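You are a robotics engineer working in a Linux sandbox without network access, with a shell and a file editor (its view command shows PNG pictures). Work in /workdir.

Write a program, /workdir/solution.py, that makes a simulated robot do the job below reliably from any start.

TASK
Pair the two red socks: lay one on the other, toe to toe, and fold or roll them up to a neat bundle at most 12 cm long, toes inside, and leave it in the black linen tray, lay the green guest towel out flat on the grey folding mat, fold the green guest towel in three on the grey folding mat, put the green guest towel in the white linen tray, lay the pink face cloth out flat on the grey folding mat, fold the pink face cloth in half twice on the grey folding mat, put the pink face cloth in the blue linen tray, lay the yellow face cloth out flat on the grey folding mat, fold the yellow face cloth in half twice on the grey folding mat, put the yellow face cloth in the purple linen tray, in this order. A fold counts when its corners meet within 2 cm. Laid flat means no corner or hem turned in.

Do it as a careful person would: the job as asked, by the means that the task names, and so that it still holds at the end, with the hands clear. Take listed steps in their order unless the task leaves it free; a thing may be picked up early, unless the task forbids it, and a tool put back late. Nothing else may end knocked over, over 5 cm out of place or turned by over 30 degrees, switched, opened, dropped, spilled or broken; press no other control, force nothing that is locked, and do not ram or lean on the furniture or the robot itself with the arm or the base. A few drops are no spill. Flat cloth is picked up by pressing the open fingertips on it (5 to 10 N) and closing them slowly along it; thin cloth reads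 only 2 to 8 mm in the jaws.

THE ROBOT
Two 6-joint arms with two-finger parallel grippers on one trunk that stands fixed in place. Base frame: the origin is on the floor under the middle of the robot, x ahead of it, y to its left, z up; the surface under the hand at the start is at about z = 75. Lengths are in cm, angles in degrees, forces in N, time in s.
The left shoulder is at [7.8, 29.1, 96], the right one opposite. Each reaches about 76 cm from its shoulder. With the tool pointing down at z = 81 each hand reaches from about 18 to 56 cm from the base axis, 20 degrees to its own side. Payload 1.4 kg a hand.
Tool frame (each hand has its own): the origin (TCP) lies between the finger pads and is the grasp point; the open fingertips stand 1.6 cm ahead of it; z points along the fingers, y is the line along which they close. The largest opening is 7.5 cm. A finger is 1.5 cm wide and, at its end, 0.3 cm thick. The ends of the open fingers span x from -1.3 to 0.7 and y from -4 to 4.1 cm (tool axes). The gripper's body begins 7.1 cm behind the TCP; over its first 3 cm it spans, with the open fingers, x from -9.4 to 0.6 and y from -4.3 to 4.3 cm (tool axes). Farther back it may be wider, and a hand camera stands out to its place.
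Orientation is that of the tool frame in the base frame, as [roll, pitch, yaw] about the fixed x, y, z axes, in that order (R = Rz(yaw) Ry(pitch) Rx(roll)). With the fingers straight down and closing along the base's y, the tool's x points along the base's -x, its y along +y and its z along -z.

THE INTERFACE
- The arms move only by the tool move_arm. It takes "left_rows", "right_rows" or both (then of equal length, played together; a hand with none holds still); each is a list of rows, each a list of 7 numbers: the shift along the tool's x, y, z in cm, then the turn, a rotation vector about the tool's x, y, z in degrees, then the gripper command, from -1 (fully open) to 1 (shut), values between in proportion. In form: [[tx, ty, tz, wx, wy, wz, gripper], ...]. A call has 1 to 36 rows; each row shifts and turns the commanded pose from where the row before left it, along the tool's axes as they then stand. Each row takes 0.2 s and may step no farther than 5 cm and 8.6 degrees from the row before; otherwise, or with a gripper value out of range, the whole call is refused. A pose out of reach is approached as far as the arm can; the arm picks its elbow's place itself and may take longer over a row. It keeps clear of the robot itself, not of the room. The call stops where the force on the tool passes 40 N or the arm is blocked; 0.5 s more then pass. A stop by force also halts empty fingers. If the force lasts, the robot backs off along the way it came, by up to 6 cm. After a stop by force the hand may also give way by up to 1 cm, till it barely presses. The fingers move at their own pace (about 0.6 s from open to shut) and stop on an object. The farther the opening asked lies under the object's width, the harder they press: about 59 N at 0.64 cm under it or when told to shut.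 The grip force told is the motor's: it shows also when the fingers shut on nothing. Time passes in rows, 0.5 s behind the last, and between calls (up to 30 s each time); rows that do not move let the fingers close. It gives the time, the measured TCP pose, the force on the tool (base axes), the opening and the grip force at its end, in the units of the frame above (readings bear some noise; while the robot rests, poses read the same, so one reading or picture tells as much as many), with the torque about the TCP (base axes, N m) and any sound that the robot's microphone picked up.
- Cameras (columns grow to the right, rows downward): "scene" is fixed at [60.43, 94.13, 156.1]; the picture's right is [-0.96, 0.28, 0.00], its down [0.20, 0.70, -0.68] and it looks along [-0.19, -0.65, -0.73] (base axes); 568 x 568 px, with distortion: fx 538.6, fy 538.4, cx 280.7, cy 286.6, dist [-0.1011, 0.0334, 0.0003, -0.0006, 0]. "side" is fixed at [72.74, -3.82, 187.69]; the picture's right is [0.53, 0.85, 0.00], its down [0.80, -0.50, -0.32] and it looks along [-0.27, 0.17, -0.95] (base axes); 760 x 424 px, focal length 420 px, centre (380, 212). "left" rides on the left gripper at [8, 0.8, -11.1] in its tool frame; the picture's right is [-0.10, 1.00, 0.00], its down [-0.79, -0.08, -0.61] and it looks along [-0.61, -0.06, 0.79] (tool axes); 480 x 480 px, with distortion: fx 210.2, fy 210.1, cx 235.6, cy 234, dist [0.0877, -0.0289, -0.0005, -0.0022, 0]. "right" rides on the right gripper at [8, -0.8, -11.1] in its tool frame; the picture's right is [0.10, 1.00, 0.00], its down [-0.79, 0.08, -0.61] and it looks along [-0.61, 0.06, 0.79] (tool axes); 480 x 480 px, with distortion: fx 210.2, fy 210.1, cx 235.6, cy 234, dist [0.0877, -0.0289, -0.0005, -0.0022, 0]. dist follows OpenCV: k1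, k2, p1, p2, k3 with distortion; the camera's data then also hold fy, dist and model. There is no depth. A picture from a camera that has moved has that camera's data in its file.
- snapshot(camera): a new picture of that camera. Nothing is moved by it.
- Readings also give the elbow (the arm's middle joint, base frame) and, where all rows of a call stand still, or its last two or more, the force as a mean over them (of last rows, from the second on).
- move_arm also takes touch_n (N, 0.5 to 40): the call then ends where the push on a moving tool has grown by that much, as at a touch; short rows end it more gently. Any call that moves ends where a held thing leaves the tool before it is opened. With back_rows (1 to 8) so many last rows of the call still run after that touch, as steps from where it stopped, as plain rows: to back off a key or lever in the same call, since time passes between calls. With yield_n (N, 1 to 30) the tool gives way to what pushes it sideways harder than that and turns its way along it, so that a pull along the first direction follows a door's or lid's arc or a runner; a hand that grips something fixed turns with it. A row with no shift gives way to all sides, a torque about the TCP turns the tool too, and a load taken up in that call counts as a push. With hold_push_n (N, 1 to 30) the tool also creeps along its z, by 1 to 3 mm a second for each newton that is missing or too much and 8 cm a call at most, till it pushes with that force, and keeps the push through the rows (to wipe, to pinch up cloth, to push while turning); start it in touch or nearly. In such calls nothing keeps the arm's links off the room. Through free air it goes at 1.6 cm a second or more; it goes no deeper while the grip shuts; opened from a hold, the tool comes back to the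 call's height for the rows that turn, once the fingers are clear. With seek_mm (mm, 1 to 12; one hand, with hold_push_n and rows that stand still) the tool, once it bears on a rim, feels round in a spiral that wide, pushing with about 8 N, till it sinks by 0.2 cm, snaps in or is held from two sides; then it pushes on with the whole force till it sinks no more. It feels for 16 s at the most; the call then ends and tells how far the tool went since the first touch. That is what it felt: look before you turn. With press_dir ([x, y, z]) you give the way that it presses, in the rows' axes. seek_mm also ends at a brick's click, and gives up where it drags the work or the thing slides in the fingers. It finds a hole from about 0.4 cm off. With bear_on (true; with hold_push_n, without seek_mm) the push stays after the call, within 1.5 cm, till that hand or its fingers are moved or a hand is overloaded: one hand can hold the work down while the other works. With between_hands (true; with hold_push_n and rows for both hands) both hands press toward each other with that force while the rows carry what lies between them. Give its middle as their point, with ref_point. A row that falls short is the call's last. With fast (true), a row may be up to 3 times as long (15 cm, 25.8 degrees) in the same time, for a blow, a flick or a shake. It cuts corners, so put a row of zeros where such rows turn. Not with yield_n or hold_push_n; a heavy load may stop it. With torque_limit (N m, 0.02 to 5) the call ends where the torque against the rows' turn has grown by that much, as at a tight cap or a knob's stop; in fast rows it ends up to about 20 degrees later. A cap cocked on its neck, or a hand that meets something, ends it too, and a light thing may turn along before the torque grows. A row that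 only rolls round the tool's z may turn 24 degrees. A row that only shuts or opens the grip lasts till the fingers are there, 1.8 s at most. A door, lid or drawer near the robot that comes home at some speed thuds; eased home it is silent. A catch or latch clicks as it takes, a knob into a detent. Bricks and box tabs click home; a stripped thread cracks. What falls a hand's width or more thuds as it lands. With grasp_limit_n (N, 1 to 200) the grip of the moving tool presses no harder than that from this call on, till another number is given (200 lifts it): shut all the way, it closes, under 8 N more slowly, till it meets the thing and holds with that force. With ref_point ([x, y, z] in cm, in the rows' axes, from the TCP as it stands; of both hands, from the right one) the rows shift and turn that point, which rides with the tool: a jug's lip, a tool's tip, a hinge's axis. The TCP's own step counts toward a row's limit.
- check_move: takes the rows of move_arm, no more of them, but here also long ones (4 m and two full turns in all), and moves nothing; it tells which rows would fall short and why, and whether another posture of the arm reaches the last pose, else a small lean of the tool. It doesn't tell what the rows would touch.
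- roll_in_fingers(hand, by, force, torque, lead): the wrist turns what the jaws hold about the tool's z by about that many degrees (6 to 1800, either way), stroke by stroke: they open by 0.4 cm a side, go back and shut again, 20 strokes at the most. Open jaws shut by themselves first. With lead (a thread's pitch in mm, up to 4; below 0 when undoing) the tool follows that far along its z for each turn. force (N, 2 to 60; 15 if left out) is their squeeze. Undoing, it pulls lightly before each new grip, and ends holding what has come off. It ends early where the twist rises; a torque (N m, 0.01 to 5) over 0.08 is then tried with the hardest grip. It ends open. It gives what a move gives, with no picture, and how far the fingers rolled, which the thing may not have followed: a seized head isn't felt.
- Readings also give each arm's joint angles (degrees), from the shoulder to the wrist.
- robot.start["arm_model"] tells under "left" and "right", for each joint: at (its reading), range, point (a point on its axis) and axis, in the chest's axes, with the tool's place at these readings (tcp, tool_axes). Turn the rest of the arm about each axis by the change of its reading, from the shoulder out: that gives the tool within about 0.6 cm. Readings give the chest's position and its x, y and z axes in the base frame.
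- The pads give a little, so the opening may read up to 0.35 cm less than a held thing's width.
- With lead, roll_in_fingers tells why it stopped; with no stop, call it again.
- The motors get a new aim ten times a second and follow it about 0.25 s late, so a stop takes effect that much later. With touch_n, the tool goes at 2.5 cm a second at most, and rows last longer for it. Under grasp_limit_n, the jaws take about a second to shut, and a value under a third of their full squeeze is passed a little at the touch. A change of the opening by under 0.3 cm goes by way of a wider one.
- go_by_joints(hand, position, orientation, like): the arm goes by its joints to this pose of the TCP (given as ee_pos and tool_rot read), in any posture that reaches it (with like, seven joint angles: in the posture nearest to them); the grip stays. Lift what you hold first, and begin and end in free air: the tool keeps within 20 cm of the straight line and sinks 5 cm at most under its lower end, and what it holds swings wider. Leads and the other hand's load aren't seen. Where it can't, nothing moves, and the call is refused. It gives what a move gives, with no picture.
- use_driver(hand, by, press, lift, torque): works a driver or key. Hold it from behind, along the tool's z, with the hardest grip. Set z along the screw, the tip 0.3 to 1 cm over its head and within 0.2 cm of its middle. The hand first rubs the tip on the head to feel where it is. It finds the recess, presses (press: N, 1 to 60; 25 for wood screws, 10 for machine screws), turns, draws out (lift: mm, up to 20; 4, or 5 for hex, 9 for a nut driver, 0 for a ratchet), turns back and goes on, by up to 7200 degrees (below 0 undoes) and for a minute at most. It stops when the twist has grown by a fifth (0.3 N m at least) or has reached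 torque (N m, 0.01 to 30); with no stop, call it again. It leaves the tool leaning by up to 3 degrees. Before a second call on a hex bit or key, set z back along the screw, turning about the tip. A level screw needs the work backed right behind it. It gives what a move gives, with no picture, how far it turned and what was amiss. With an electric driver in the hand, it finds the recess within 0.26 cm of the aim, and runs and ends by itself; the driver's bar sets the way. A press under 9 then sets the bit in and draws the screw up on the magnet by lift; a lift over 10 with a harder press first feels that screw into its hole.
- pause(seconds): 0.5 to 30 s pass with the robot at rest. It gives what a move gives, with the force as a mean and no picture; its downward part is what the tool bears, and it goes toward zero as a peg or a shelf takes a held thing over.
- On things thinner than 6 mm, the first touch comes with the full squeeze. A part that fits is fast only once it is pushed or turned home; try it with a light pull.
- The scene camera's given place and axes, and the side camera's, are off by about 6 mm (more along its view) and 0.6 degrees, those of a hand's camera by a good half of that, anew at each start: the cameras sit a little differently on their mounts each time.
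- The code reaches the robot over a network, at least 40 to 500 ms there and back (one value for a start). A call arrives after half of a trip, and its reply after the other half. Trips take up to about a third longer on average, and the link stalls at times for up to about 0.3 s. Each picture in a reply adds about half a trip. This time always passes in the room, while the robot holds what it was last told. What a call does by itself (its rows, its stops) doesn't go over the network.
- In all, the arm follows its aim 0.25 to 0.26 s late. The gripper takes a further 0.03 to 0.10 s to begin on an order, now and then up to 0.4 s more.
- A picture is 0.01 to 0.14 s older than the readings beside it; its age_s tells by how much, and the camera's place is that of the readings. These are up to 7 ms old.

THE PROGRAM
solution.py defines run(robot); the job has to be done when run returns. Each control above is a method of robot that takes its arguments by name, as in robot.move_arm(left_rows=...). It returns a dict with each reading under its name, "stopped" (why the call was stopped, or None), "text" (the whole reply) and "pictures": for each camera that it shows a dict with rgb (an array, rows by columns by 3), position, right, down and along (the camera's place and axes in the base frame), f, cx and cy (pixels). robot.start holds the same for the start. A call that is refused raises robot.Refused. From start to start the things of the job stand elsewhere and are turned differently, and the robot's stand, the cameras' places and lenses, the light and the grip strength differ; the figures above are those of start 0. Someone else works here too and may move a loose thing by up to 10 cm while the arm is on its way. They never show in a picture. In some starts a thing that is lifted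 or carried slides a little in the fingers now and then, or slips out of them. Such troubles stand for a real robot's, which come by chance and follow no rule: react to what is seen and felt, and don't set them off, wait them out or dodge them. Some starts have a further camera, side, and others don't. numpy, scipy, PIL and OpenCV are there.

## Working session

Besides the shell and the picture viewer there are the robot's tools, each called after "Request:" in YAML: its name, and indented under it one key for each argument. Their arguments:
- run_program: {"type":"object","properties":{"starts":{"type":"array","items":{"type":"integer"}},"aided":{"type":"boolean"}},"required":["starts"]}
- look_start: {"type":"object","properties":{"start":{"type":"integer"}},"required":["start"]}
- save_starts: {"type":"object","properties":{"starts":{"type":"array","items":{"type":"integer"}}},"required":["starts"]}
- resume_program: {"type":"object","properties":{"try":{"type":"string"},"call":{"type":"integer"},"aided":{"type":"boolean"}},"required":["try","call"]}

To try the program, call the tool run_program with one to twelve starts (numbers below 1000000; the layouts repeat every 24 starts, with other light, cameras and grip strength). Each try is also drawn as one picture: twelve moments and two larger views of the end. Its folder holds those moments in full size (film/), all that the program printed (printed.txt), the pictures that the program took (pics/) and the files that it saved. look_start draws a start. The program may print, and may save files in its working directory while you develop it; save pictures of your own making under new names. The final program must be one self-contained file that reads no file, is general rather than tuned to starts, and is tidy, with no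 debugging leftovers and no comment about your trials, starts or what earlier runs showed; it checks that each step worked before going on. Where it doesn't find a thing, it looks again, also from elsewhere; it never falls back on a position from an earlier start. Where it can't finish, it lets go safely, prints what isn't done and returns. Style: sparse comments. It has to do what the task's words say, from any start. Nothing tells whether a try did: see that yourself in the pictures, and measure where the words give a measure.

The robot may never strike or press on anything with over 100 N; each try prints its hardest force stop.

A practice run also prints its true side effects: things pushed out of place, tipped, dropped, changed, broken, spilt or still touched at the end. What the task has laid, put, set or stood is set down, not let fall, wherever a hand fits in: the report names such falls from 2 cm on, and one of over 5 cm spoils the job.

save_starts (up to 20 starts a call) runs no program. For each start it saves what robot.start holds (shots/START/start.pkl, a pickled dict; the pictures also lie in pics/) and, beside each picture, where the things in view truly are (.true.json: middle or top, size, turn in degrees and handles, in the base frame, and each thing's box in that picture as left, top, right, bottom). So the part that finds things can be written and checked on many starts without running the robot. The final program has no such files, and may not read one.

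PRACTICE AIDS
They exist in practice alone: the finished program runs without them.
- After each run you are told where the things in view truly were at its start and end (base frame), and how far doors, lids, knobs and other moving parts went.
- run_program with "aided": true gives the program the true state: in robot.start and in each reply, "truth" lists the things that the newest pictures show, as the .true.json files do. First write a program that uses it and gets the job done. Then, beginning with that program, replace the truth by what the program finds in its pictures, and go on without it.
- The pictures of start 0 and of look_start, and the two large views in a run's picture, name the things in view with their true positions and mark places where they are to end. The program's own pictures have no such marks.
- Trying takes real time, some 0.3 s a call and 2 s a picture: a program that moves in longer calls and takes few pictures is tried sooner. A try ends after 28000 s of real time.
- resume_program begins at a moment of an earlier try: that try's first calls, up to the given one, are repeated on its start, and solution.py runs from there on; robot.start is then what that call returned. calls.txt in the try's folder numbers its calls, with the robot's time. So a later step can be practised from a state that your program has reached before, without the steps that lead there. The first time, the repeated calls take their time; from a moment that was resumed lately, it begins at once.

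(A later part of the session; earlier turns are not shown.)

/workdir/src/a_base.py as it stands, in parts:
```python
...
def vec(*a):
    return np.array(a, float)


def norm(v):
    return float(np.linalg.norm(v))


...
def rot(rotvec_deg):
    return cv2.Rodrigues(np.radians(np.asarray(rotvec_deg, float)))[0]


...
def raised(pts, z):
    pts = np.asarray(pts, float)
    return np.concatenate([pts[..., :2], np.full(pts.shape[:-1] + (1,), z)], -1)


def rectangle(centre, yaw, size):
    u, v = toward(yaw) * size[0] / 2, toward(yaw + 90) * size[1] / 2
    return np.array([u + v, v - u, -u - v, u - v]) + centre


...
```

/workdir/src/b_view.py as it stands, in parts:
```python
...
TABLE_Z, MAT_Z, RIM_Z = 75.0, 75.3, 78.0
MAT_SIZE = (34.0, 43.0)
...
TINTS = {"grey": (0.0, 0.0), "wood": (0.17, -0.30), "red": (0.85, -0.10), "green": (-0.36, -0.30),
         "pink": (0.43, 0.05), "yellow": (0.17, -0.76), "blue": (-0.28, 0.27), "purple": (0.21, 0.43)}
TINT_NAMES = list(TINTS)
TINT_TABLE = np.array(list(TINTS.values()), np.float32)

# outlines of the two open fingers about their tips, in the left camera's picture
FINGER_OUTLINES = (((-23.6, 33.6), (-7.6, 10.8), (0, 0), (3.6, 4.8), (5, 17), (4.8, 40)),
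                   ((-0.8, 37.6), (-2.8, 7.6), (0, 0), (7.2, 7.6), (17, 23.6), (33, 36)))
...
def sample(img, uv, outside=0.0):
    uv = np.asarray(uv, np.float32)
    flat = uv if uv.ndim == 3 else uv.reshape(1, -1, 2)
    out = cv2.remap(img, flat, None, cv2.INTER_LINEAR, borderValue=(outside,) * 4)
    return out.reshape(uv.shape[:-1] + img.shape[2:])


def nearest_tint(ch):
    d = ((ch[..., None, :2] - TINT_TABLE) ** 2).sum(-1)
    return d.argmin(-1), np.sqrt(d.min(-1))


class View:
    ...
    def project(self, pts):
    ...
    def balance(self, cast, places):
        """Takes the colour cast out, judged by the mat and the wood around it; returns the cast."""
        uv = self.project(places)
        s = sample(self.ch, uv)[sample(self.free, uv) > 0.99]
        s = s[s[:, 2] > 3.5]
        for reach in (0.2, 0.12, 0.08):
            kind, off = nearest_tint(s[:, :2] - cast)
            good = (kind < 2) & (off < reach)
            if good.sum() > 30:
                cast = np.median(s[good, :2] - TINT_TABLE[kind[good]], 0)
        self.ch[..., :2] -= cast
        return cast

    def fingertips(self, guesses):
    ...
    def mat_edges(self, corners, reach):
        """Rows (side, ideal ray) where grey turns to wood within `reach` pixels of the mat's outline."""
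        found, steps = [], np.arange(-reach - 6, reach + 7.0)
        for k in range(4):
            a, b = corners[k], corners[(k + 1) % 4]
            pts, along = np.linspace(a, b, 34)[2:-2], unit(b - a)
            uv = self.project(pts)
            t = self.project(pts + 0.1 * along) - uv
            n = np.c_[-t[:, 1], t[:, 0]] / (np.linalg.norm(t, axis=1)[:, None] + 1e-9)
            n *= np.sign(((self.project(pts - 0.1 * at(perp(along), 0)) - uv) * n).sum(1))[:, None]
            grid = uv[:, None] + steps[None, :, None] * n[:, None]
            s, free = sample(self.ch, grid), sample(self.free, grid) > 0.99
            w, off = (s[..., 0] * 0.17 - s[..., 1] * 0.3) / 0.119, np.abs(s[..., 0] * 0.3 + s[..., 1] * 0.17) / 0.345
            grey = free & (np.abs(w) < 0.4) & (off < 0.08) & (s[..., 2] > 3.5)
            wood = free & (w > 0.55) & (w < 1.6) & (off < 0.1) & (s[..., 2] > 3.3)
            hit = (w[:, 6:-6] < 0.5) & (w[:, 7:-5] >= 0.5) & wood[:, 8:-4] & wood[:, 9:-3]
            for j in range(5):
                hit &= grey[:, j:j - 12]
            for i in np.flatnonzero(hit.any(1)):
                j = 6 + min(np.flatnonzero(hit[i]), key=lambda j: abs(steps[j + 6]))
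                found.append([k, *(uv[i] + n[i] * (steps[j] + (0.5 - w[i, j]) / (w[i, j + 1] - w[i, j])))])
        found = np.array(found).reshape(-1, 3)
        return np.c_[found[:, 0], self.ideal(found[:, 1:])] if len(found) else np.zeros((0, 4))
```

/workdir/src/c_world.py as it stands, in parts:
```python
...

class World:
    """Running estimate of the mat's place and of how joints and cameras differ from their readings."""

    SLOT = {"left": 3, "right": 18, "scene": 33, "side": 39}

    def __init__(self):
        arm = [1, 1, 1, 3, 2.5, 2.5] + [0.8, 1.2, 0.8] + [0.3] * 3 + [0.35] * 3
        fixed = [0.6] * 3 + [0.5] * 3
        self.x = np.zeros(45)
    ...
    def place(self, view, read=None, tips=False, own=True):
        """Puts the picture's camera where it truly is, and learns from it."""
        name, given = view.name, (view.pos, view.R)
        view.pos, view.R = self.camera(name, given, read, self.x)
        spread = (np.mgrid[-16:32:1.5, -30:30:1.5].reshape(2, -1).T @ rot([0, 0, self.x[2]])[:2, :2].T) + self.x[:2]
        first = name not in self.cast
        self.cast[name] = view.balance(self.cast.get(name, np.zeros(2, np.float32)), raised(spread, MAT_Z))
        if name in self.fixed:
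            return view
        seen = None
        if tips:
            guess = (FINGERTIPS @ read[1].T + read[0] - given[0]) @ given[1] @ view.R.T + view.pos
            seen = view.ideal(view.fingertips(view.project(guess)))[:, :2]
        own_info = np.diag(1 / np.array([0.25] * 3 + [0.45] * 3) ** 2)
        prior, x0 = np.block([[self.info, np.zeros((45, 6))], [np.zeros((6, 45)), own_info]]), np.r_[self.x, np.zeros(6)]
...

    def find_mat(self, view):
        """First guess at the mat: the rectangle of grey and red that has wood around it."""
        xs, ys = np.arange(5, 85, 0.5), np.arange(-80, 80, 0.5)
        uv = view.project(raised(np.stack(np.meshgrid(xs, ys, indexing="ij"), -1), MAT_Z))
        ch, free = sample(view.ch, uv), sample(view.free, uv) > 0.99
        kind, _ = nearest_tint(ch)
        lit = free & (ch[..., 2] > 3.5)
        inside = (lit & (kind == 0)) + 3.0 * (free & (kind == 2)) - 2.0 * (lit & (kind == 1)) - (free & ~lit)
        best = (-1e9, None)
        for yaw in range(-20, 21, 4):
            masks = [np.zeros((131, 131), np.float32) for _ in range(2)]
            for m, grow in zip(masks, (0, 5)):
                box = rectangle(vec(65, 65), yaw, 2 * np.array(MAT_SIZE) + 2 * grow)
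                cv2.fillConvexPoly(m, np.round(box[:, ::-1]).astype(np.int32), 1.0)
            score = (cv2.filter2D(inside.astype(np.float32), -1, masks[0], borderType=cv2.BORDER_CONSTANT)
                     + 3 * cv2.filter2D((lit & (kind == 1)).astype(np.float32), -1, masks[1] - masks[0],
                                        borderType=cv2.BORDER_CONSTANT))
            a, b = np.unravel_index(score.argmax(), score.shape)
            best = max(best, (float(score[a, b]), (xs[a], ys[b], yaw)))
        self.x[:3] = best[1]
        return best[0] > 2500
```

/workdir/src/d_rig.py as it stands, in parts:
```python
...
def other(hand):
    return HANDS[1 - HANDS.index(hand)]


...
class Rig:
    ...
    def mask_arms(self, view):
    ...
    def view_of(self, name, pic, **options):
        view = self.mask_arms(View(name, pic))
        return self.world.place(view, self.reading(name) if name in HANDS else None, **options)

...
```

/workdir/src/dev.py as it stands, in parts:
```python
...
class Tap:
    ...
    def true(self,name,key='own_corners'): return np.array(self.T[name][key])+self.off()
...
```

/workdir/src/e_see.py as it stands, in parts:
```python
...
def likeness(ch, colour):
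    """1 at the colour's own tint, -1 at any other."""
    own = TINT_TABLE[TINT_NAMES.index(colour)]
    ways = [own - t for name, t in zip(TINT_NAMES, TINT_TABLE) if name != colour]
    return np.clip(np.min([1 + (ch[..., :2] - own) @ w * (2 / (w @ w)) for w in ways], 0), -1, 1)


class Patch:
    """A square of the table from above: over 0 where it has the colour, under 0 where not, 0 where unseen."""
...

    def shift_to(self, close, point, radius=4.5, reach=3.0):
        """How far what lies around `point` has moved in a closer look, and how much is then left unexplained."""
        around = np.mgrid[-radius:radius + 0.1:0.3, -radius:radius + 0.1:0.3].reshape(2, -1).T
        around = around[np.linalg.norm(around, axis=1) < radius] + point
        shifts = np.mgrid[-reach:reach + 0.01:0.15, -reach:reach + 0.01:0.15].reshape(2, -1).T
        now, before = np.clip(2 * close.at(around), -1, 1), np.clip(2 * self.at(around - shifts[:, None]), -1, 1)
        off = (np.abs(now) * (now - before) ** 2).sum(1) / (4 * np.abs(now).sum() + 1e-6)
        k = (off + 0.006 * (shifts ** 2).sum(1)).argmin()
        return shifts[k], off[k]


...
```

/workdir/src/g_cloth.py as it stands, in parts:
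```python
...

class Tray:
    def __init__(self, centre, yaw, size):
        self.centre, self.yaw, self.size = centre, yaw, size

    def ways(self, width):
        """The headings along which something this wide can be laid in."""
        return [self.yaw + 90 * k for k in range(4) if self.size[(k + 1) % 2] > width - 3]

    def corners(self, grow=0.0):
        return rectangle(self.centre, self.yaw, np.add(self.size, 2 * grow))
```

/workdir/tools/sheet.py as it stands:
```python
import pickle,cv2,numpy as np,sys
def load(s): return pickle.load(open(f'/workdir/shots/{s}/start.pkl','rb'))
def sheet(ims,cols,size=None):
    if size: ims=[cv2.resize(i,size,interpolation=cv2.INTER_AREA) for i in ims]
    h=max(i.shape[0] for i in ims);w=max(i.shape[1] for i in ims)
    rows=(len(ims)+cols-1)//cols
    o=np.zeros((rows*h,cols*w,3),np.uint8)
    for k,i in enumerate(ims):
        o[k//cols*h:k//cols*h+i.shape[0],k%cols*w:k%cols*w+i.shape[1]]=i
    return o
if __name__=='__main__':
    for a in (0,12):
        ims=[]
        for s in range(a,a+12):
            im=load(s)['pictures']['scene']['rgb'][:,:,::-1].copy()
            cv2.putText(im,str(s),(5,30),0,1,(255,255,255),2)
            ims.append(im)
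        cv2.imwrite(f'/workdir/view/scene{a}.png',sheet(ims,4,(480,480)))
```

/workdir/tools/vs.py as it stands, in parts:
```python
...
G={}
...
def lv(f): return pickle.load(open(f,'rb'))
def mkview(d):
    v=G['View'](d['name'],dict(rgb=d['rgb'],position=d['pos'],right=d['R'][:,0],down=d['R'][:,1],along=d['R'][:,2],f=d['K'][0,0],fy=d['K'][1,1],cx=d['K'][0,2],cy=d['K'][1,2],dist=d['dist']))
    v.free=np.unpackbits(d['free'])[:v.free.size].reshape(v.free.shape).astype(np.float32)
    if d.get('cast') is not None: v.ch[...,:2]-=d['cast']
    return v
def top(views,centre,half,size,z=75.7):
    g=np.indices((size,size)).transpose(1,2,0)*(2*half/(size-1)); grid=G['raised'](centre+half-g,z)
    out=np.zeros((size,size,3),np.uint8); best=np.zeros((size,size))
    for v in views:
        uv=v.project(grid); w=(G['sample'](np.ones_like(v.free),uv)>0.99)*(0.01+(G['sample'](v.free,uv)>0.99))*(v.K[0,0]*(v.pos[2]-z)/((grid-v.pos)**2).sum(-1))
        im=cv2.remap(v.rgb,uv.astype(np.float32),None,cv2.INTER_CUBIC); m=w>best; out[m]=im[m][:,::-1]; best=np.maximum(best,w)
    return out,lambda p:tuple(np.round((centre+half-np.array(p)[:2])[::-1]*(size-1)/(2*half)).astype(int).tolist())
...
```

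View /workdir/view/a.png

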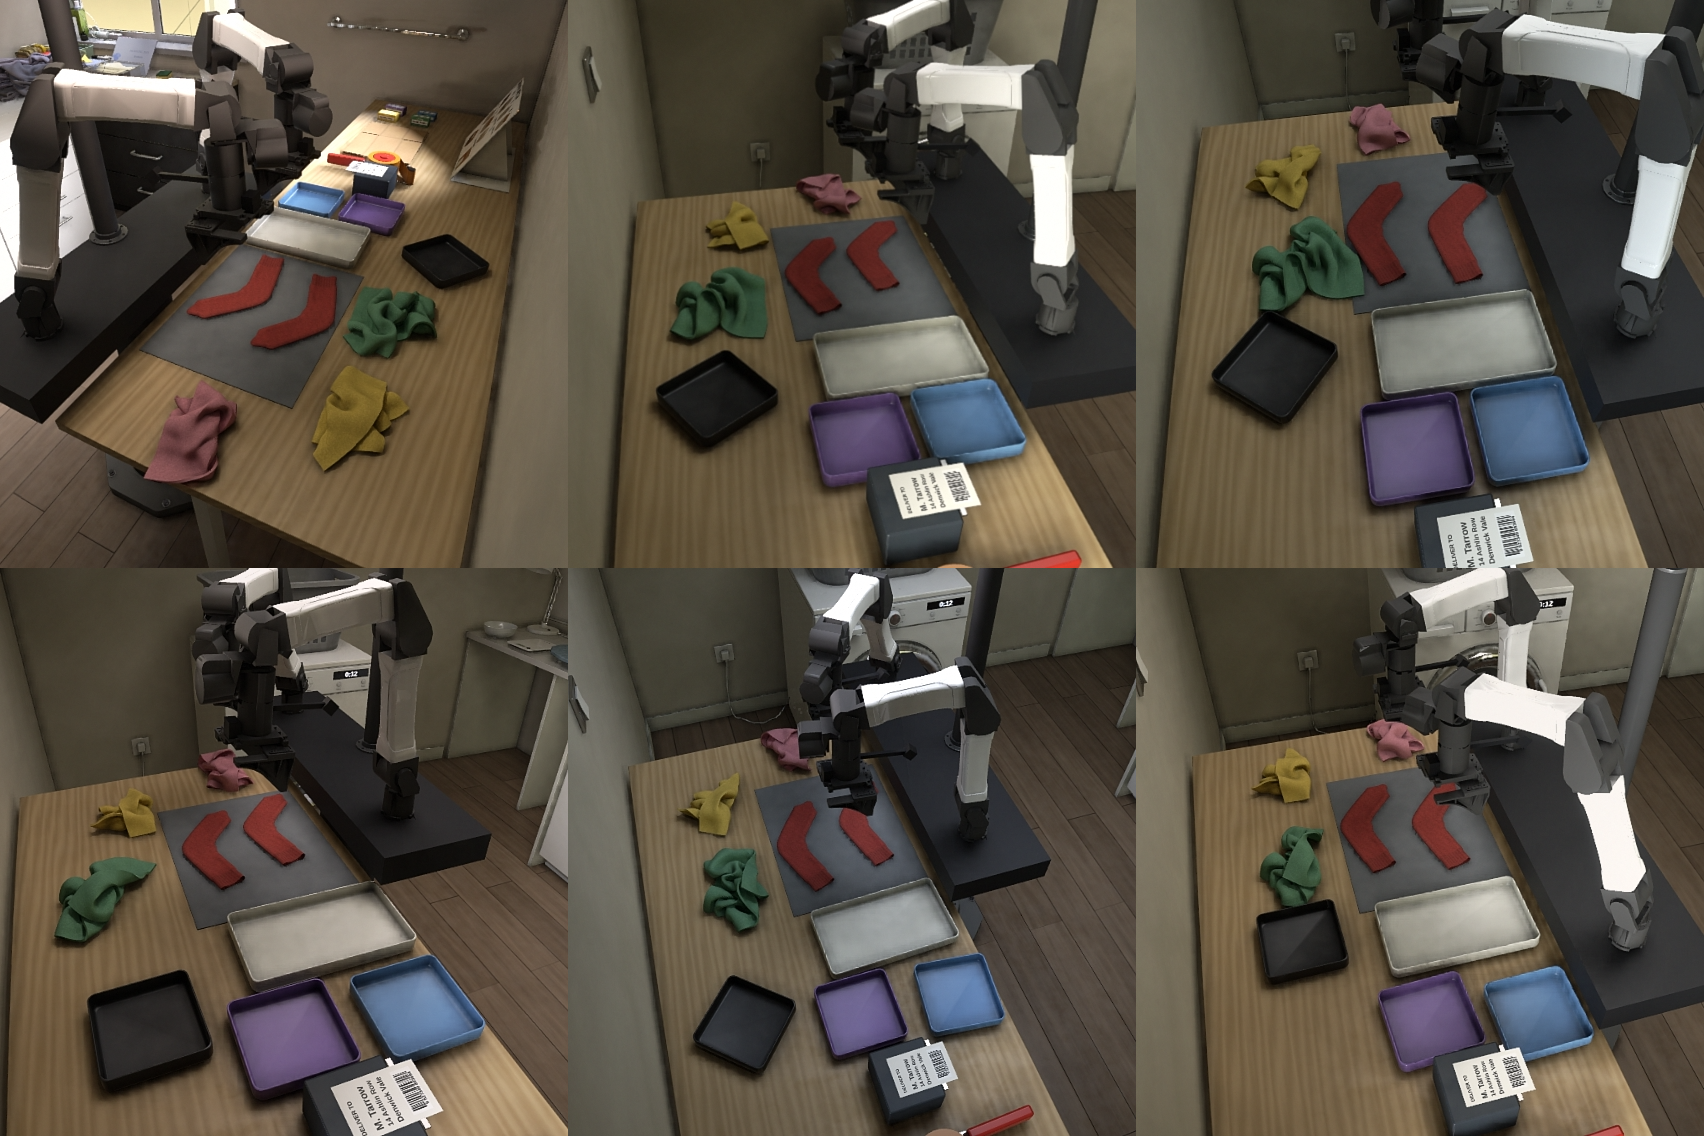

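```bash
cd /workdir; export OMP_NUM_THREADS=1 OPENBLAS_NUM_THREADS=1; cat > /tmp/t3.py <<'E'
import pickle,json,sys,numpy as np,cv2,collections,glob
sys.path.insert(0,'/workdir/tools')
from vs import *
np.set_printoptions(precision=2,suppress=True,linewidth=220)
N=dict(white='linen towel',black='linen sock',blue='linen pink',purple='linen yellow',mat='grey folding mat')
S=collections.defaultdict(list)
fs=sorted(glob.glob('runs/007_*/v/*.pkl'))[::3]
for f in fs:
    d=lv(f); T=d['T']; m=d['mat']; v=mkview(d['views'][0])
    if 'close' in f or 'extra' in f: continue
    off=m[:2]-T['grey folding mat']['top'][:2]
    g=np.mgrid[-16:44:1.5,-30:50:1.5].reshape(2,-1).T+m[:2]; uv=v.project(G['raised'](g,75.2)); s=G['sample'](v.ch,uv)[G['sample'](v.free,uv)>.99]
    k,o=G['nearest_tint'](s); w=s[(k==1)&(o<.1),2]
    if len(w)<30: continue
    lev=np.median(w); S['lev'].append([lev]*5)
    for n,key in N.items():
        if key not in T: continue
        t=T[key]; g=np.mgrid[-.45:.46:.05,-.45:.46:.05].reshape(2,-1).T*t['size']@G['rot']([0,0,t['yaw']])[:2,:2].T+t['top'][:2]+off
        uv=v.project(G['raised'](g,75.3 if n=='mat' else 77)); a=G['sample'](v.ch,uv)[G['sample'](v.free,uv)>.99]
        if n=='mat': a=a[G['nearest_tint'](a)[0]==0]
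        if len(a)>100: S[n].append(np.r_[np.median(a[:,:2],0),np.percentile(a[:,2]-lev,[10,50,90])])
for n,a in S.items(): print(n,len(a)); print(np.percentile(a,[2,50,98],axis=0))
E
python3 /tmp/t3.py
```

```text
lev 91
[[4.27 4.27 4.27 4.27 4.27]
 [4.61 4.61 4.61 4.61 4.61]
 [4.75 4.75 4.75 4.75 4.75]]
white 71
[[-0.32 -0.23 -0.33 -0.01  0.18]
 [ 0.02 -0.05  0.28  0.5   0.58]
 [ 0.03 -0.02  0.6   1.11  1.27]]
purple 37
[[ 0.02 -0.02 -1.07 -0.53 -0.44]
 [ 0.23  0.46 -0.74 -0.28  0.13]
 [ 0.26  0.51 -0.27  1.13  1.21]]
mat 72
[[-0.02  0.   -0.57 -0.29 -0.22]
 [-0.01  0.01 -0.31 -0.14 -0.01]
 [-0.    0.04 -0.11  0.12  0.41]]
black 50
[[-0.   -0.16 -2.18 -1.57 -1.21]
 [ 0.1  -0.05 -1.79 -1.31 -0.98]
 [ 0.75 -0.   -1.54 -1.16 -0.44]]
blue 7
[[-0.32  0.1  -0.78 -0.41 -0.29]
 [-0.3   0.28 -0.52 -0.18 -0.07]
 [ 0.35  0.35 -0.21  0.67  0.89]]
```

```bash
cd /workdir; export OMP_NUM_THREADS=1 OPENBLAS_NUM_THREADS=1; cp -r src /workdir/src_007
python3 - <<'E'
import re
def sub(f,a,b,n=1):
    s=open(f).read(); assert a in s,(f,a); open(f,'w').write(s.replace(a,b) if n==0 else s.replace(a,b,n))
f='src/b_view.py'
sub(f,'''TINT_TABLE = np.array(list(TINTS.values()), np.float32)
''','''TINT_TABLE = np.array(list(TINTS.values()), np.float32)
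CLOTH_COLOURS = ("red", "green", "pink", "yellow")
GREYS = {"black": (-9.0, -0.25), "grey": (-0.55, 0.4), "white": (0.3, 9.0)}  # log brightness against the mat
''')
sub(f,'''        """Takes the colour cast out, judged by the mat and the wood around it; returns the cast."""
        uv = self.project(places)
        s = sample(self.ch, uv)[sample(self.free, uv) > 0.99]
        s = s[s[:, 2] > 3.5]
        for reach in (0.2, 0.12, 0.08):
            kind, off = nearest_tint(s[:, :2] - cast)
            good = (kind < 2) & (off < reach)
            if good.sum() > 30:
                cast = np.median(s[good, :2] - TINT_TABLE[kind[good]], 0)
        self.ch[..., :2] -= cast
        return cast
''','''        """Takes colour cast and exposure out, judged by the mat and the wood around it; returns them."""
        uv = self.project(places)
        s = sample(self.ch, uv)[sample(self.free, uv) > 0.99]
        s = s[s[:, 2] > 3.5]
        for reach in (0.2, 0.12, 0.08):
            kind, off = nearest_tint(s - cast)
            good = (kind < 2) & (off < reach)
            if good.sum() > 30:
                cast = np.median(s[good] - np.c_[TINT_TABLE[kind[good]], 0.15 * kind[good]], 0)
        self.ch -= cast
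        return cast
''')
sub(f,"(off < 0.08) & (s[..., 2] > 3.5)","(off < 0.08) & (np.abs(s[..., 2] + 0.15) < 0.7)")
sub(f,"(off < 0.1) & (s[..., 2] > 3.3)","(off < 0.1) & (s[..., 2] > -1.0)")
f='src/c_world.py'
s=open(f).read(); s=s[:s.index('    def find_mat')]+'''    def find_mat(self, views):
        """First guess at the mat: the grey rectangle that has wood around it."""
        for view in views:
            view.balance(PLAIN_CAST, raised(np.mgrid[20:70:2, -45:45:2].reshape(2, -1).T, MAT_Z))
        patch = Patch(views, "grey", vec(40, 0), 70, MAT_Z, 0.5)
        score, place, yaw = patch.fit_rectangle(MAT_SIZE, range(-20, 21, 2), 0.4)
        self.x[:3] = *place, yaw
        return score
'''
s=s.replace("self.cast.get(name, np.zeros(2, np.float32))","self.cast.get(name, PLAIN_CAST)").replace("class World:","PLAIN_CAST = vec(0.0, 0.0, 4.4)\n\n\nclass World:")
open(f,'w').write(s)
f='src/e_see.py'
sub(f,'''    """1 at the colour's own tint, -1 at any other."""
    own = TINT_TABLE[TINT_NAMES.index(colour)]
    ways = [own - t for name, t in zip(TINT_NAMES, TINT_TABLE) if name != colour]
    return np.clip(np.min([1 + (ch[..., :2] - own) @ w * (2 / (w @ w)) for w in ways], 0), -1, 1)
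''','''    """1 at the colour, -1 at any other; cloth says nothing about the mat or tray under it."""
    own = TINT_TABLE[TINT_NAMES.index("grey" if colour in GREYS else colour)]
    ways = [own - t for t in TINT_TABLE if (t != own).any()]
    like = np.clip(np.min([1 + (ch[..., :2] - own) @ w * (2 / (w @ w)) for w in ways], 0), -1, 1)
    if colour in GREYS:
        dark, bright = GREYS[colour]
        like = np.minimum(like, np.maximum(6 * np.minimum(ch[..., 2] - dark, bright - ch[..., 2]), -0.6))
    if colour in CLOTH_COLOURS:
        return like
    return like * ~np.isin(nearest_tint(ch)[0], [TINT_NAMES.index(name) for name in CLOTH_COLOURS])
''')
sub(f,'''    def shift_to(''','''    def fit_rectangle(self, size, yaws, middle=0.15):
        """Score up to 1, centre and yaw of the rectangle whose border parts the colour best from the rest."""
        n, best = math.ceil((math.hypot(*size) / 2 + 2) / self.cell), (-2.0,)
        grid = self.cell * (np.indices((2 * n + 1,) * 2).transpose(1, 2, 0) - n)
        for yaw in yaws:
            out = (np.abs(grid @ rot([0, 0, yaw])[:2, :2]) - np.divide(size, 2)).max(-1)
            kernel = np.interp(out, (-2.5, -1.5, -0.2, 0.2, 1.2, 2.0), (middle, 1, 1, -1, -1, 0)).astype(np.float32)
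            score = cv2.filter2D(self.value, -1, kernel / np.abs(kernel).sum(), borderType=cv2.BORDER_CONSTANT)
            place = self.origin + self.cell * np.array(np.unravel_index(score.argmax(), score.shape))
            best = max(best, (float(score.max()), place, yaw), key=lambda b: b[0])
        return best

    def shift_to(''')
s=open(f).read()
s+='''

class Tray:
    def __init__(self, colour, size):
        self.colour, self.size, self.centre, self.yaw = colour, size, None, 0.0

    def locate(self, views, centre, half):
        """Score, centre and yaw; only the tray's footprint has its colour at the heights of both rim and table."""
        rim, foot = (Patch(views, self.colour, centre, half, z, 0.5 if half > 40 else 0.25) for z in (RIM_Z, TABLE_Z + 0.3))
        rim.value = np.minimum(rim.value, foot.value)
        yaw = rim.fit_rectangle(self.size, range(-90, 90, 6) if self.size[0] != self.size[1] else range(-45, 45, 6))[2]
        return rim.fit_rectangle(self.size, yaw + np.arange(-4, 5.0))

    def corners(self, grow=0.0):
        return rectangle(self.centre, self.yaw, np.add(self.size, 2 * grow))

    def beyond(self, pts):
        """How far points lie outside the rim; below 0 inside."""
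        return (np.abs((pts - self.centre) @ rot([0, 0, self.yaw])[:2, :2]) - np.divide(self.size, 2)).max(-1)
'''
open(f,'w').write(s)
sub('tools/vs.py',"    if d.get('cast') is not None: v.ch[...,:2]-=d['cast']\n","""    c=d.get('cast')
    if c is not None and len(c)==3: v.ch-=c
    else: v.balance(np.r_[c if c is not None else (0,0),4.4],G['raised'](np.mgrid[18:66:1.5,-45:45:1.5].reshape(2,-1).T,75.3))
""")
E
cat > /tmp/t2.py <<'E'
import pickle,json,sys,numpy as np,cv2,collections,time
sys.path.insert(0,'/workdir/tools')
from vs import *
class Stub:
    def __init__(s,d): s.start=d
np.set_printoptions(precision=1,suppress=True,linewidth=220)
N=dict(white=('linen towel',(30,17.2)),black=('linen sock',(16,16)),blue=('linen pink',(15.8,15.8)),purple=('linen yellow',(15.8,15.8)))
for s in range(0,40):
    d=pickle.load(open(f'shots/{s}/start.pkl','rb')); T={t['name']:t for t in json.load(open(f'shots/{s}/pics/000_scene.true.json'))['things']}
    rig=G['Rig'](Stub(d)); ok=rig.world.find_mat([rig.mask_arms(G['View']('scene',d['pictures']['scene']))])
    t=np.r_[T['grey folding mat']['top'][:2],G['wrap'](T['grey folding mat']['yaw']-90,180)]; e0=rig.world.x[:3]-t
    v=rig.view_of('scene',d['pictures']['scene']); e1=rig.world.x[:3]-t; out=[]
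    for n,(key,size) in N.items():
        sc,c,yaw=G['Tray'](n,size).locate([v],rig.world.x[:2]+[10,20],55)
        out+=[n[:2],round(sc,2),np.r_[c-T[key]['top'][:2]-e1[:2],G['wrap'](yaw-T[key]['yaw'],90)]] if key in T else [n,round(sc,2),'?']
    print(s,round(ok,2),e0,e1,*out)
E
time python3 /tmp/t2.py
```

```text
0 0.58 [ 0.  -0.7  0. ] [ 0.3  0.  -0.1] wh 0.49 [-0.5 -0.5 -4. ] bl 0.53 [ 0.3 -0.4 -1. ] bl 0.84 [ 0.   0.1 -1. ] pu 0.7 [0.  0.3 1. ]
1 0.52 [-0.5 -1.2  0. ] [-0.2 -0.1  0.1] wh 0.49 [-0.3 -0.3 -1. ] bl 0.49 [ 0.7 -1.8  0. ] bl 0.83 [-0.3 -0.2 -2. ] pu 0.78 [ 0.  -0.2  1. ]
2 0.64 [-0.5  1.3  0. ] [-0.4  0.4  0.3] wh 0.19 [-1.   0.5  1. ] bl 0.47 [-0.1 -0.6  2. ] bl 0.41 [-0.5 -0.2  1. ] pu 0.63 [-0.2  1.3 -2. ]
3 0.51 [0.  2.3 0. ] [-0.6  1.  -0.5] wh 0.19 [-0.5  1.  -1. ] bl 0.37 [-0.4  0.5 -3. ] bl 0.31 [ 3.5  2.8 20. ] pu 0.67 [ 0.   1.8 -5. ]
4 0.5 [1.  0.3 0. ] [ 0.4 -0.6  0.1] wh 0.31 [-0.5 -1.5  0. ] bl 0.65 [-0.3 -0.6  0. ] bl 0.81 [-0.5 -0.2  0. ] pu 0.66 [-0.2 -0.4  0. ]
5 0.61 [ 0.  -1.2  0. ] [-0.2 -0.3  0.1] wh 0.33 [-0.5  0.5  0. ] bl 0.44 [-0.7  0.1  3. ] bl 0.35 [-0.6  1.8  3. ] pu 0.72 [ 0.   1.3 -1. ]
6 0.63 [ 0.  -0.7  0. ] [-0.6  0.  -0.2] wh 0.25 [-0.9  0.8 -1. ] bl 0.32 [ 0.8 -1.6  1. ] bl 0.45 [ 0.  -0.2 -1. ] pu 0.67 [ 0.   1.4 -3. ]
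7 0.35 [-1.  -0.7  0. ] [-0.6 -0.5  0.3] wh 0.69 [-0.1  0.   1. ] bl 0.68 [-0.2  0.1  1. ] bl 0.9 [-0.4 -0.2  0. ] pu 0.87 [-0.5 -0.2  1. ]
8 0.58 [ 0.5 -3.2  0. ] [-0.  -2.1 -0.1] wh 0.46 [ 0.  -0.5  0. ] bl 0.5 [-60.9   5.5 -32. ] bl 0.83 [ 0.   0.8 -1. ] pu 0.72 [0.  0.3 1. ]
9 0.44 [0.5 3.3 0. ] [-0.4 -1.3 -0.4] wh 0.4 [ 0.  -1.5 -1. ] bl 0.58 [-0.2 -0.9  1. ] bl 0.79 [ 0.  -0.7 -1. ] pu 0.69 [ 0.  -0.7  1. ]
10 0.44 [-0.5 -0.7  0. ] [ 0.3  0.2 -0.2] wh 0.67 [ 0. -0.  0.] bl 0.62 [ 0.2  0.1 -1. ] bl 0.87 [0.  0.2 1. ] pu 0.77 [0.5 0.1 0. ]
11 0.68 [ 0.5 -1.2  0. ] [ 0.1 -0.5 -0.3] wh 0.27 [0.  0.5 1. ] bl 0.32 [ 0.1  1.9 -3. ] bl 0.29 [-0.5 -0.2  0. ] pu 0.6 [0.  1.5 0. ]
12 0.55 [-0.5 -0.2  0. ] [-0.3 -0.2  0.2] wh 0.38 [ 0.  -1.5  0. ] bl 0.52 [ 0.  -0.4  2. ] bl 0.79 [ 0.  -0.2  0. ] pu 0.72 [ 0.  -0.2  1. ]
13 0.64 [ 0.5 -1.2  0. ] [-0.5 -0.2  0.5] wh 0.3 [-1.   0.5 -1. ] bl 0.53 [-0.2  0.5  0. ] bl 0.58 [-0.8  0.6 -1. ] pu 0.77 [-0.4  1.3  0. ]
14 0.49 [ 0.5 -0.7  0. ] [-0.1 -1.3  0. ] wh 0.54 [-0.5 -0.   0. ] bl 0.56 [ 0.1 -0.2  1. ] bl 0.73 [-0.4  0.2 -2. ] pu 0.72 [-0.3 -0.1  1. ]
15 0.6 [-1.  -0.7  0. ] [-1.  -1.6 -0.5] wh 0.29 [ 0.5 -2.  -1. ] bl 0.48 [ 0.2 -1.3  0. ] bl 0.69 [ 0.   0.3 -1. ] pu 0.7 [ 0.5 -0.2  1. ]
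16 0.49 [ 1.5 -0.7  0. ] [ 1.4 -1.5  0.5] wh 0.32 [ 0. -2. -1.] bl 0.48 [ 0.2 -0.9  0. ] bl 0.83 [-0.3 -0.1 -1. ] pu 0.7 [-0.5 -0.2  1. ]
17 0.54 [ 2.  -0.7  0. ] [ 0.5  0.3 -0.4] wh 0.18 [ 0.  3. -1.] bl 0.37 [-62.  -35.6  41. ] bl 0.36 [ 0.  -0.7 -1. ] pu 0.61 [0.  1.9 0. ]
18 0.54 [0.  1.3 0. ] [ 0.   0.2 -0.1] wh 0.25 [-0.5 -3.  -1. ] bl 0.54 [ 0.2 -2.3  4. ] bl 0.67 [-0.1 -0.4 -2. ] pu 0.65 [ 0.  -0.7  1. ]
19 0.59 [0.5 2.8 0. ] [-0.   0.5 -0.1] wh 0.27 [-0.3 -1.8  0. ] bl 0.57 [ 0.1 -1.6 -2. ] bl 0.76 [-0.2  0.4  0. ] pu 0.65 [ 0.1 -0.3  0. ]
20 0.51 [0.5 0.3 0. ] [ 0.4  0.3 -0.2] wh 0.33 [-0.3 -1.  -1. ] bl 0.57 [ 0.6 -0.3  0. ] bl 0.68 [-0.1  0.1  0. ] pu 0.63 [ 0.  -0.2  0. ]
21 0.46 [-1.   3.3  0. ] [-1.9  0.3 -0.6] wh 0.56 [ 0.  -0.9 -1. ] bl 0.57 [ 0.5 -2.  -2. ] bl 0.79 [ 0.4 -0.6 -1. ] pu 0.7 [ 0.4 -0.5  1. ]
22 0.42 [ 0.5 -0.2  0. ] [ 0.9 -1.   0.3] wh 0.44 [ 0. -0. -1.] bl 0.49 [-0.4  0.8  0. ] bl 0.85 [0.1 0.6 0. ] pu 0.77 [0.  0.3 1. ]
23 0.58 [ 1.  -0.2  0. ] [ 1.2 -1.4  0.5] wh 0.23 [ 0. -3.  0.] bl 0.43 [-0.4 -2.   2. ] bl 0.72 [-0.7  0.1  1. ] pu 0.66 [-0.2  0.5  1. ]
24 0.55 [ 0.  -0.2  0. ] [-1.1  1.3  0.2] wh 0.33 [-0.5  1.  -1. ] bl 0.53 [ 0.3 -0.4 -1. ] bl 0.42 [-0.5  0.1  3. ] pu 0.77 [-0.5  1.3 -1. ]
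25 0.62 [0.5 1.3 0. ] [-0.  -0.   0.2] wh 0.59 [-0.3 -0.3 -1. ] bl 0.6 [ 0.2 -0.3  2. ] bl 0.72 [-0.3  0.3 -2. ] pu 0.64 [ 0.  -0.2  1. ]
26 0.46 [ 0.  -1.7  0. ] [-0.1 -0.2  0.1] wh 0.47 [-0.5 -0.5 -1. ] bl 0.51 [0.4 0.4 2. ] bl 0.9 [0.  0.3 0. ] pu 0.77 [ 0.3 -0.2  1. ]
27 0.49 [-0.5 -0.2  0. ] [-0.4 -0.2 -0.1] wh 0.55 [0. 0. 0.] bl 0.65 [ 0.1 -0.5 -1. ] bl 0.89 [ 0.  -0.2  0. ] pu 0.8 [ 0.  -0.2  1. ]
28 0.45 [0.5 0.8 0. ] [ 0.1 -0.3 -0. ] wh 0.47 [ 0.  -1.5 -1. ] bl 0.58 [ 0.2 -0.6 -1. ] bl 0.84 [ 0.  -0.2  0. ] pu 0.76 [ 0.3 -0.4  2. ]
29 0.49 [-3.  -0.7  0. ] [-2.1  0.1 -0. ] wh 0.33 [-0.  -1.5 -1. ] bl 0.59 [-0.2 -0.9 -2. ] bl 0.74 [-0.1 -0.2 -1. ] pu 0.62 [-0.  -0.2  1. ]
30 0.59 [-1.  -2.7  0. ] [-0.7 -0.5 -0.3] wh 0.44 [ 0.1 -0.7 -1. ] bl 0.61 [-0.2 -0.7 -1. ] bl 0.85 [ 0.  -0.2 -1. ] pu 0.68 [ 0.5 -0.1  0. ]
31 0.48 [ 0.5 -1.7  0. ] [ 0.2 -1.  -0.4] wh 0.33 [-0.2 -1.5  0. ] bl 0.51 [ 0.3 -0.9 -1. ] bl 0.78 [-0.4  0.3  0. ] pu 0.67 [ 0.  -0.2  1. ]
32 0.49 [-0.5  0.3  0. ] [0.  0.6 0.3] wh 0.42 [-0.5 -0.5  0. ] bl 0.69 [0.1 0.  1. ] bl 0.81 [-0.5 -0.2  0. ] pu 0.64 [-0.5  0.3  1. ]
33 0.54 [ 1.  -0.2  0. ] [ 0.8 -0.9  0.5] wh 0.38 [-0.5 -1.  -1. ] bl 0.48 [-0.2 -0.4 -2. ] bl 0.86 [-0.5 -0.2  1. ] pu 0.79 [-0.5 -0.2  1. ]
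34 0.52 [ 0.5 -0.2  0. ] [-0.3 -0.9 -0.1] wh 0.4 [-0.5 -0.5 -1. ] bl 0.58 [0.2 0.1 1. ] bl 0.81 [0.  0.2 1. ] pu 0.69 [0.  0.1 0. ]
35 0.5 [ 0.5 -1.2  0. ] [ 0.3 -0.8  0.2] wh 0.46 [ 0. -0.  1.] bl 0.4 [-0.9  0.4  0. ] bl 0.79 [ 0.  -0.2  1. ] pu 0.84 [ 0. -0.  1.]
36 0.47 [-0.5 -0.7  0. ] [ 0.2  0.  -0.1] wh 0.72 [ 0. -0.  0.] bl 0.68 [ 0.   0.1 -2. ] bl 0.87 [ 0.  -0.2 -1. ] pu 0.77 [ 0.  -0.2  1. ]
37 0.46 [ 1.  -2.2  0. ] [ 0.8 -2.1  0.2] wh 0.22 [ 0.5 -1.5 -1. ] bl 0.4 [-0.2 -1.   0. ] bl 0.84 [0.2 0.6 0. ] pu 0.69 [0.1 0.3 1. ]
38 0.51 [ 1.  -0.7  0. ] [ 0.4 -0.7 -0.4] wh 0.34 [-0.5 -0.5 -1. ] bl 0.5 [ 0.1 -0.1 -2. ] bl 0.7 [ 0.1 -0.3 -2. ] pu 0.66 [ 0.2 -0.1 -2. ]
39 0.59 [-0.5  1.8  0. ] [-0.2  1.   0.1] wh 0.34 [-0.5 -2.  -1. ] bl 0.53 [-0.3 -1.3  2. ] bl 0.81 [-0.4 -0.3  0. ] pu 0.69 [ 0.  -0.7  1. ]
real	0m21.760s
user	0m21.027s
sys	0m0.211s
```

```bash
cd /workdir; export OMP_NUM_THREADS=1 OPENBLAS_NUM_THREADS=1; cat > /tmp/t4.py <<'E'
import pickle,json,sys,numpy as np,cv2,collections,glob
sys.path.insert(0,'/workdir/tools')
from vs import *
np.set_printoptions(precision=1,suppress=True,linewidth=220)
N=dict(white=('linen towel',(30,17.2)),black=('linen sock',(16,16)),blue=('linen pink',(15.8,15.8)),purple=('linen yellow',(15.8,15.8)))
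S=collections.defaultdict(list); ims=[]; seen=set()
for f in sorted(glob.glob('runs/007_*/v/*.pkl')):
    if 'close' in f or 'extra' in f: continue
    d=lv(f); T=d['T']; m=d['mat']; v=None
    off=m[:2]-T['grey folding mat']['top'][:2]
    for n,(key,size) in N.items():
        if key not in T: continue
        c=np.array(T[key]['top'][:2])+off; yaw=T[key]['yaw']+90
        if np.linalg.norm(d['views'][0]['pos'][:2]-c)>26 or (f.split('/')[1],n) in seen: continue
        v=v or mkview(d['views'][0])
        if (G['sample'](v.free,v.project(G['raised'](G['rectangle'](c,yaw,size),78)))<0.99).any(): continue
        seen.add((f.split('/')[1],n))
        sc,p,y=G['Tray'](n,size).locate([v],c,26)
        P=G['Patch']([v],n,c,26,78,0.25); sc2,p2,y2=P.fit_rectangle(size,yaw+np.arange(-6,7.))
        print(f[9:],n,(v.pos[:2]-c),round(sc,2),p-c,G['wrap'](y-yaw,90),'rim',round(sc2,2),p2-c)
        im,px=top([v],c,20,260,78); cv2.polylines(im,[np.array([px(q) for q in G['rectangle'](p,y,size)])],True,(0,255,0),1)
        ims.append(im)
cv2.imwrite('view/a.png',sheet(ims[:24],6))
E
time python3 /tmp/t4.py
```

```text
start12/v/034_green.pkl white [1.3 6.1] 0.18 [ 2.  -0.8] -2.0 rim 0.17 [ 2.2 -0.5]
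start13/v/034_pink.pkl blue [-12.1  -1.5] 0.46 [-0.2 -0.2] 0.0 rim 0.54 [-0.5 -0.2]
start15/v/036_green.pkl white [-0.6 -6.5] 0.14 [-3.8 -8.2] 0.0 rim 0.13 [ 2.2 -3.5]
start7/v/013_red.pkl black [-20.3   0.7] 0.58 [ 4.2 -0.2] 0.0 rim 0.59 [3.8 0. ]
real	0m1.962s
user	0m1.483s
sys	0m0.199s
```

View /workdir/view/a.png

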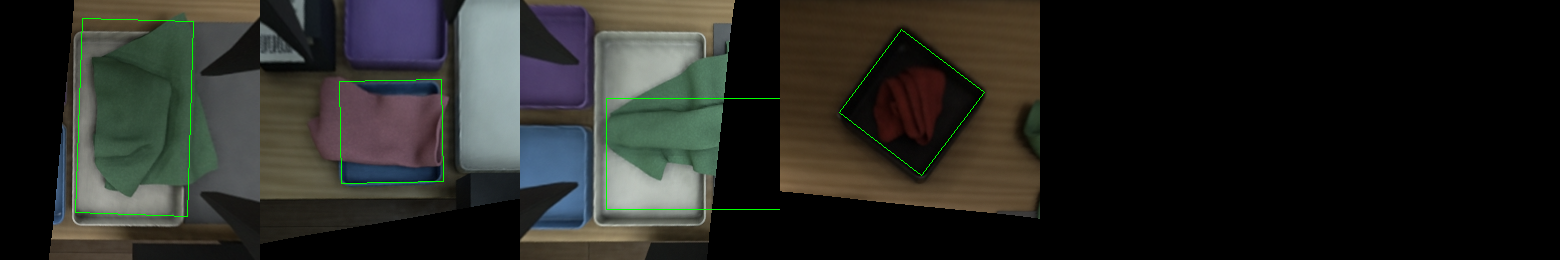

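```bash
cd /workdir; export OMP_NUM_THREADS=1 OPENBLAS_NUM_THREADS=1; sed -i 's/>26 or/>48 or/; s/<0.99).any()/<0.99).sum()>(n=="white")/' /tmp/t4.py; python3 /tmp/t4.py
```

```text
start0/v/013_red.pkl black [-30.5  -7.5] 0.42 [0.5 0.5] 1.0 rim 0.54 [-0.8  0. ]
start12/v/013_red.pkl black [-30.1  -7.5] 0.5 [0.2 0. ] -1.0 rim 0.68 [-0.2  0. ]
start12/v/034_green.pkl white [1.3 6.1] 0.18 [ 2.  -0.8] -2.0 rim 0.17 [ 2.2 -0.5]
start13/v/016_red.pkl black [-30.7   1.3] 0.51 [0. 0.] 0.0 rim 0.66 [-1.   0.2]
start13/v/020_pink.pkl white [-20.9 -32. ] 0.36 [0.8 1.2] -1.0 rim 0.41 [0.5 0. ]
start13/v/034_pink.pkl blue [-12.1  -1.5] 0.46 [-0.2 -0.2] 0.0 rim 0.54 [-0.5 -0.2]
start15/v/016_red.pkl black [-30.3  -7.5] 0.41 [0.2 0. ] 6.0 rim 0.64 [-0.5 -0.2]
start15/v/036_green.pkl white [-0.6 -6.5] 0.14 [-3.8 -8.2] 0.0 rim 0.13 [ 2.2 -3.5]
start17/v/001_red.pkl white [-16.3 -32.1] 0.23 [-2.8  2. ] 0.0 rim 0.28 [-2.8 -0. ]
start17/v/013_red.pkl black [-26.2  16.8] 0.31 [-0.2 -0.2] -3.0 rim 0.47 [-1.2  0.8]
start2/v/001_red.pkl white [-15.9 -33. ] 0.38 [0.5 1. ] -2.0 rim 0.43 [0.5 0. ]
start2/v/013_red.pkl black [-29.7   9.4] 0.43 [-1.  0.] 2.0 rim 0.54 [-1.   0.2]
start4/v/001_red.pkl white [-22.8 -32.7] 0.42 [1. 1.] 0.0 rim 0.48 [0.8 0. ]
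start4/v/016_red.pkl black [-31.2   0.4] 0.44 [0.2 0.5] -1.0 rim 0.58 [-1.   0.8]
start5/v/013_red.pkl black [-29.7  -7.6] 0.45 [ 0.8 -0.2] -4.0 rim 0.65 [-0.2 -0.2]
start6/v/013_red.pkl black [-30.7  -7.3] 0.5 [-0.2  1. ] -1.0 rim 0.67 [-0.5  1. ]
start6/v/038_pink.pkl white [-20.3 -31.4] 0.36 [0.2 1. ] -1.0 rim 0.42 [0.2 0. ]
start7/v/001_red.pkl white [-15.7 -32. ] 0.26 [-2.5  1.5] -2.0 rim 0.35 [-2.8  0. ]
start7/v/013_red.pkl black [-20.3   0.7] 0.58 [ 4.2 -0.2] 0.0 rim 0.59 [3.8 0. ]
start8/v/001_red.pkl white [-23.1 -32.5] 0.37 [0.8 0.8] -2.0 rim 0.45 [0.5 0. ]
start8/v/013_red.pkl black [-30.7   0.6] 0.49 [0.2 0. ] 1.0 rim 0.69 [-0.8  0.2]
```

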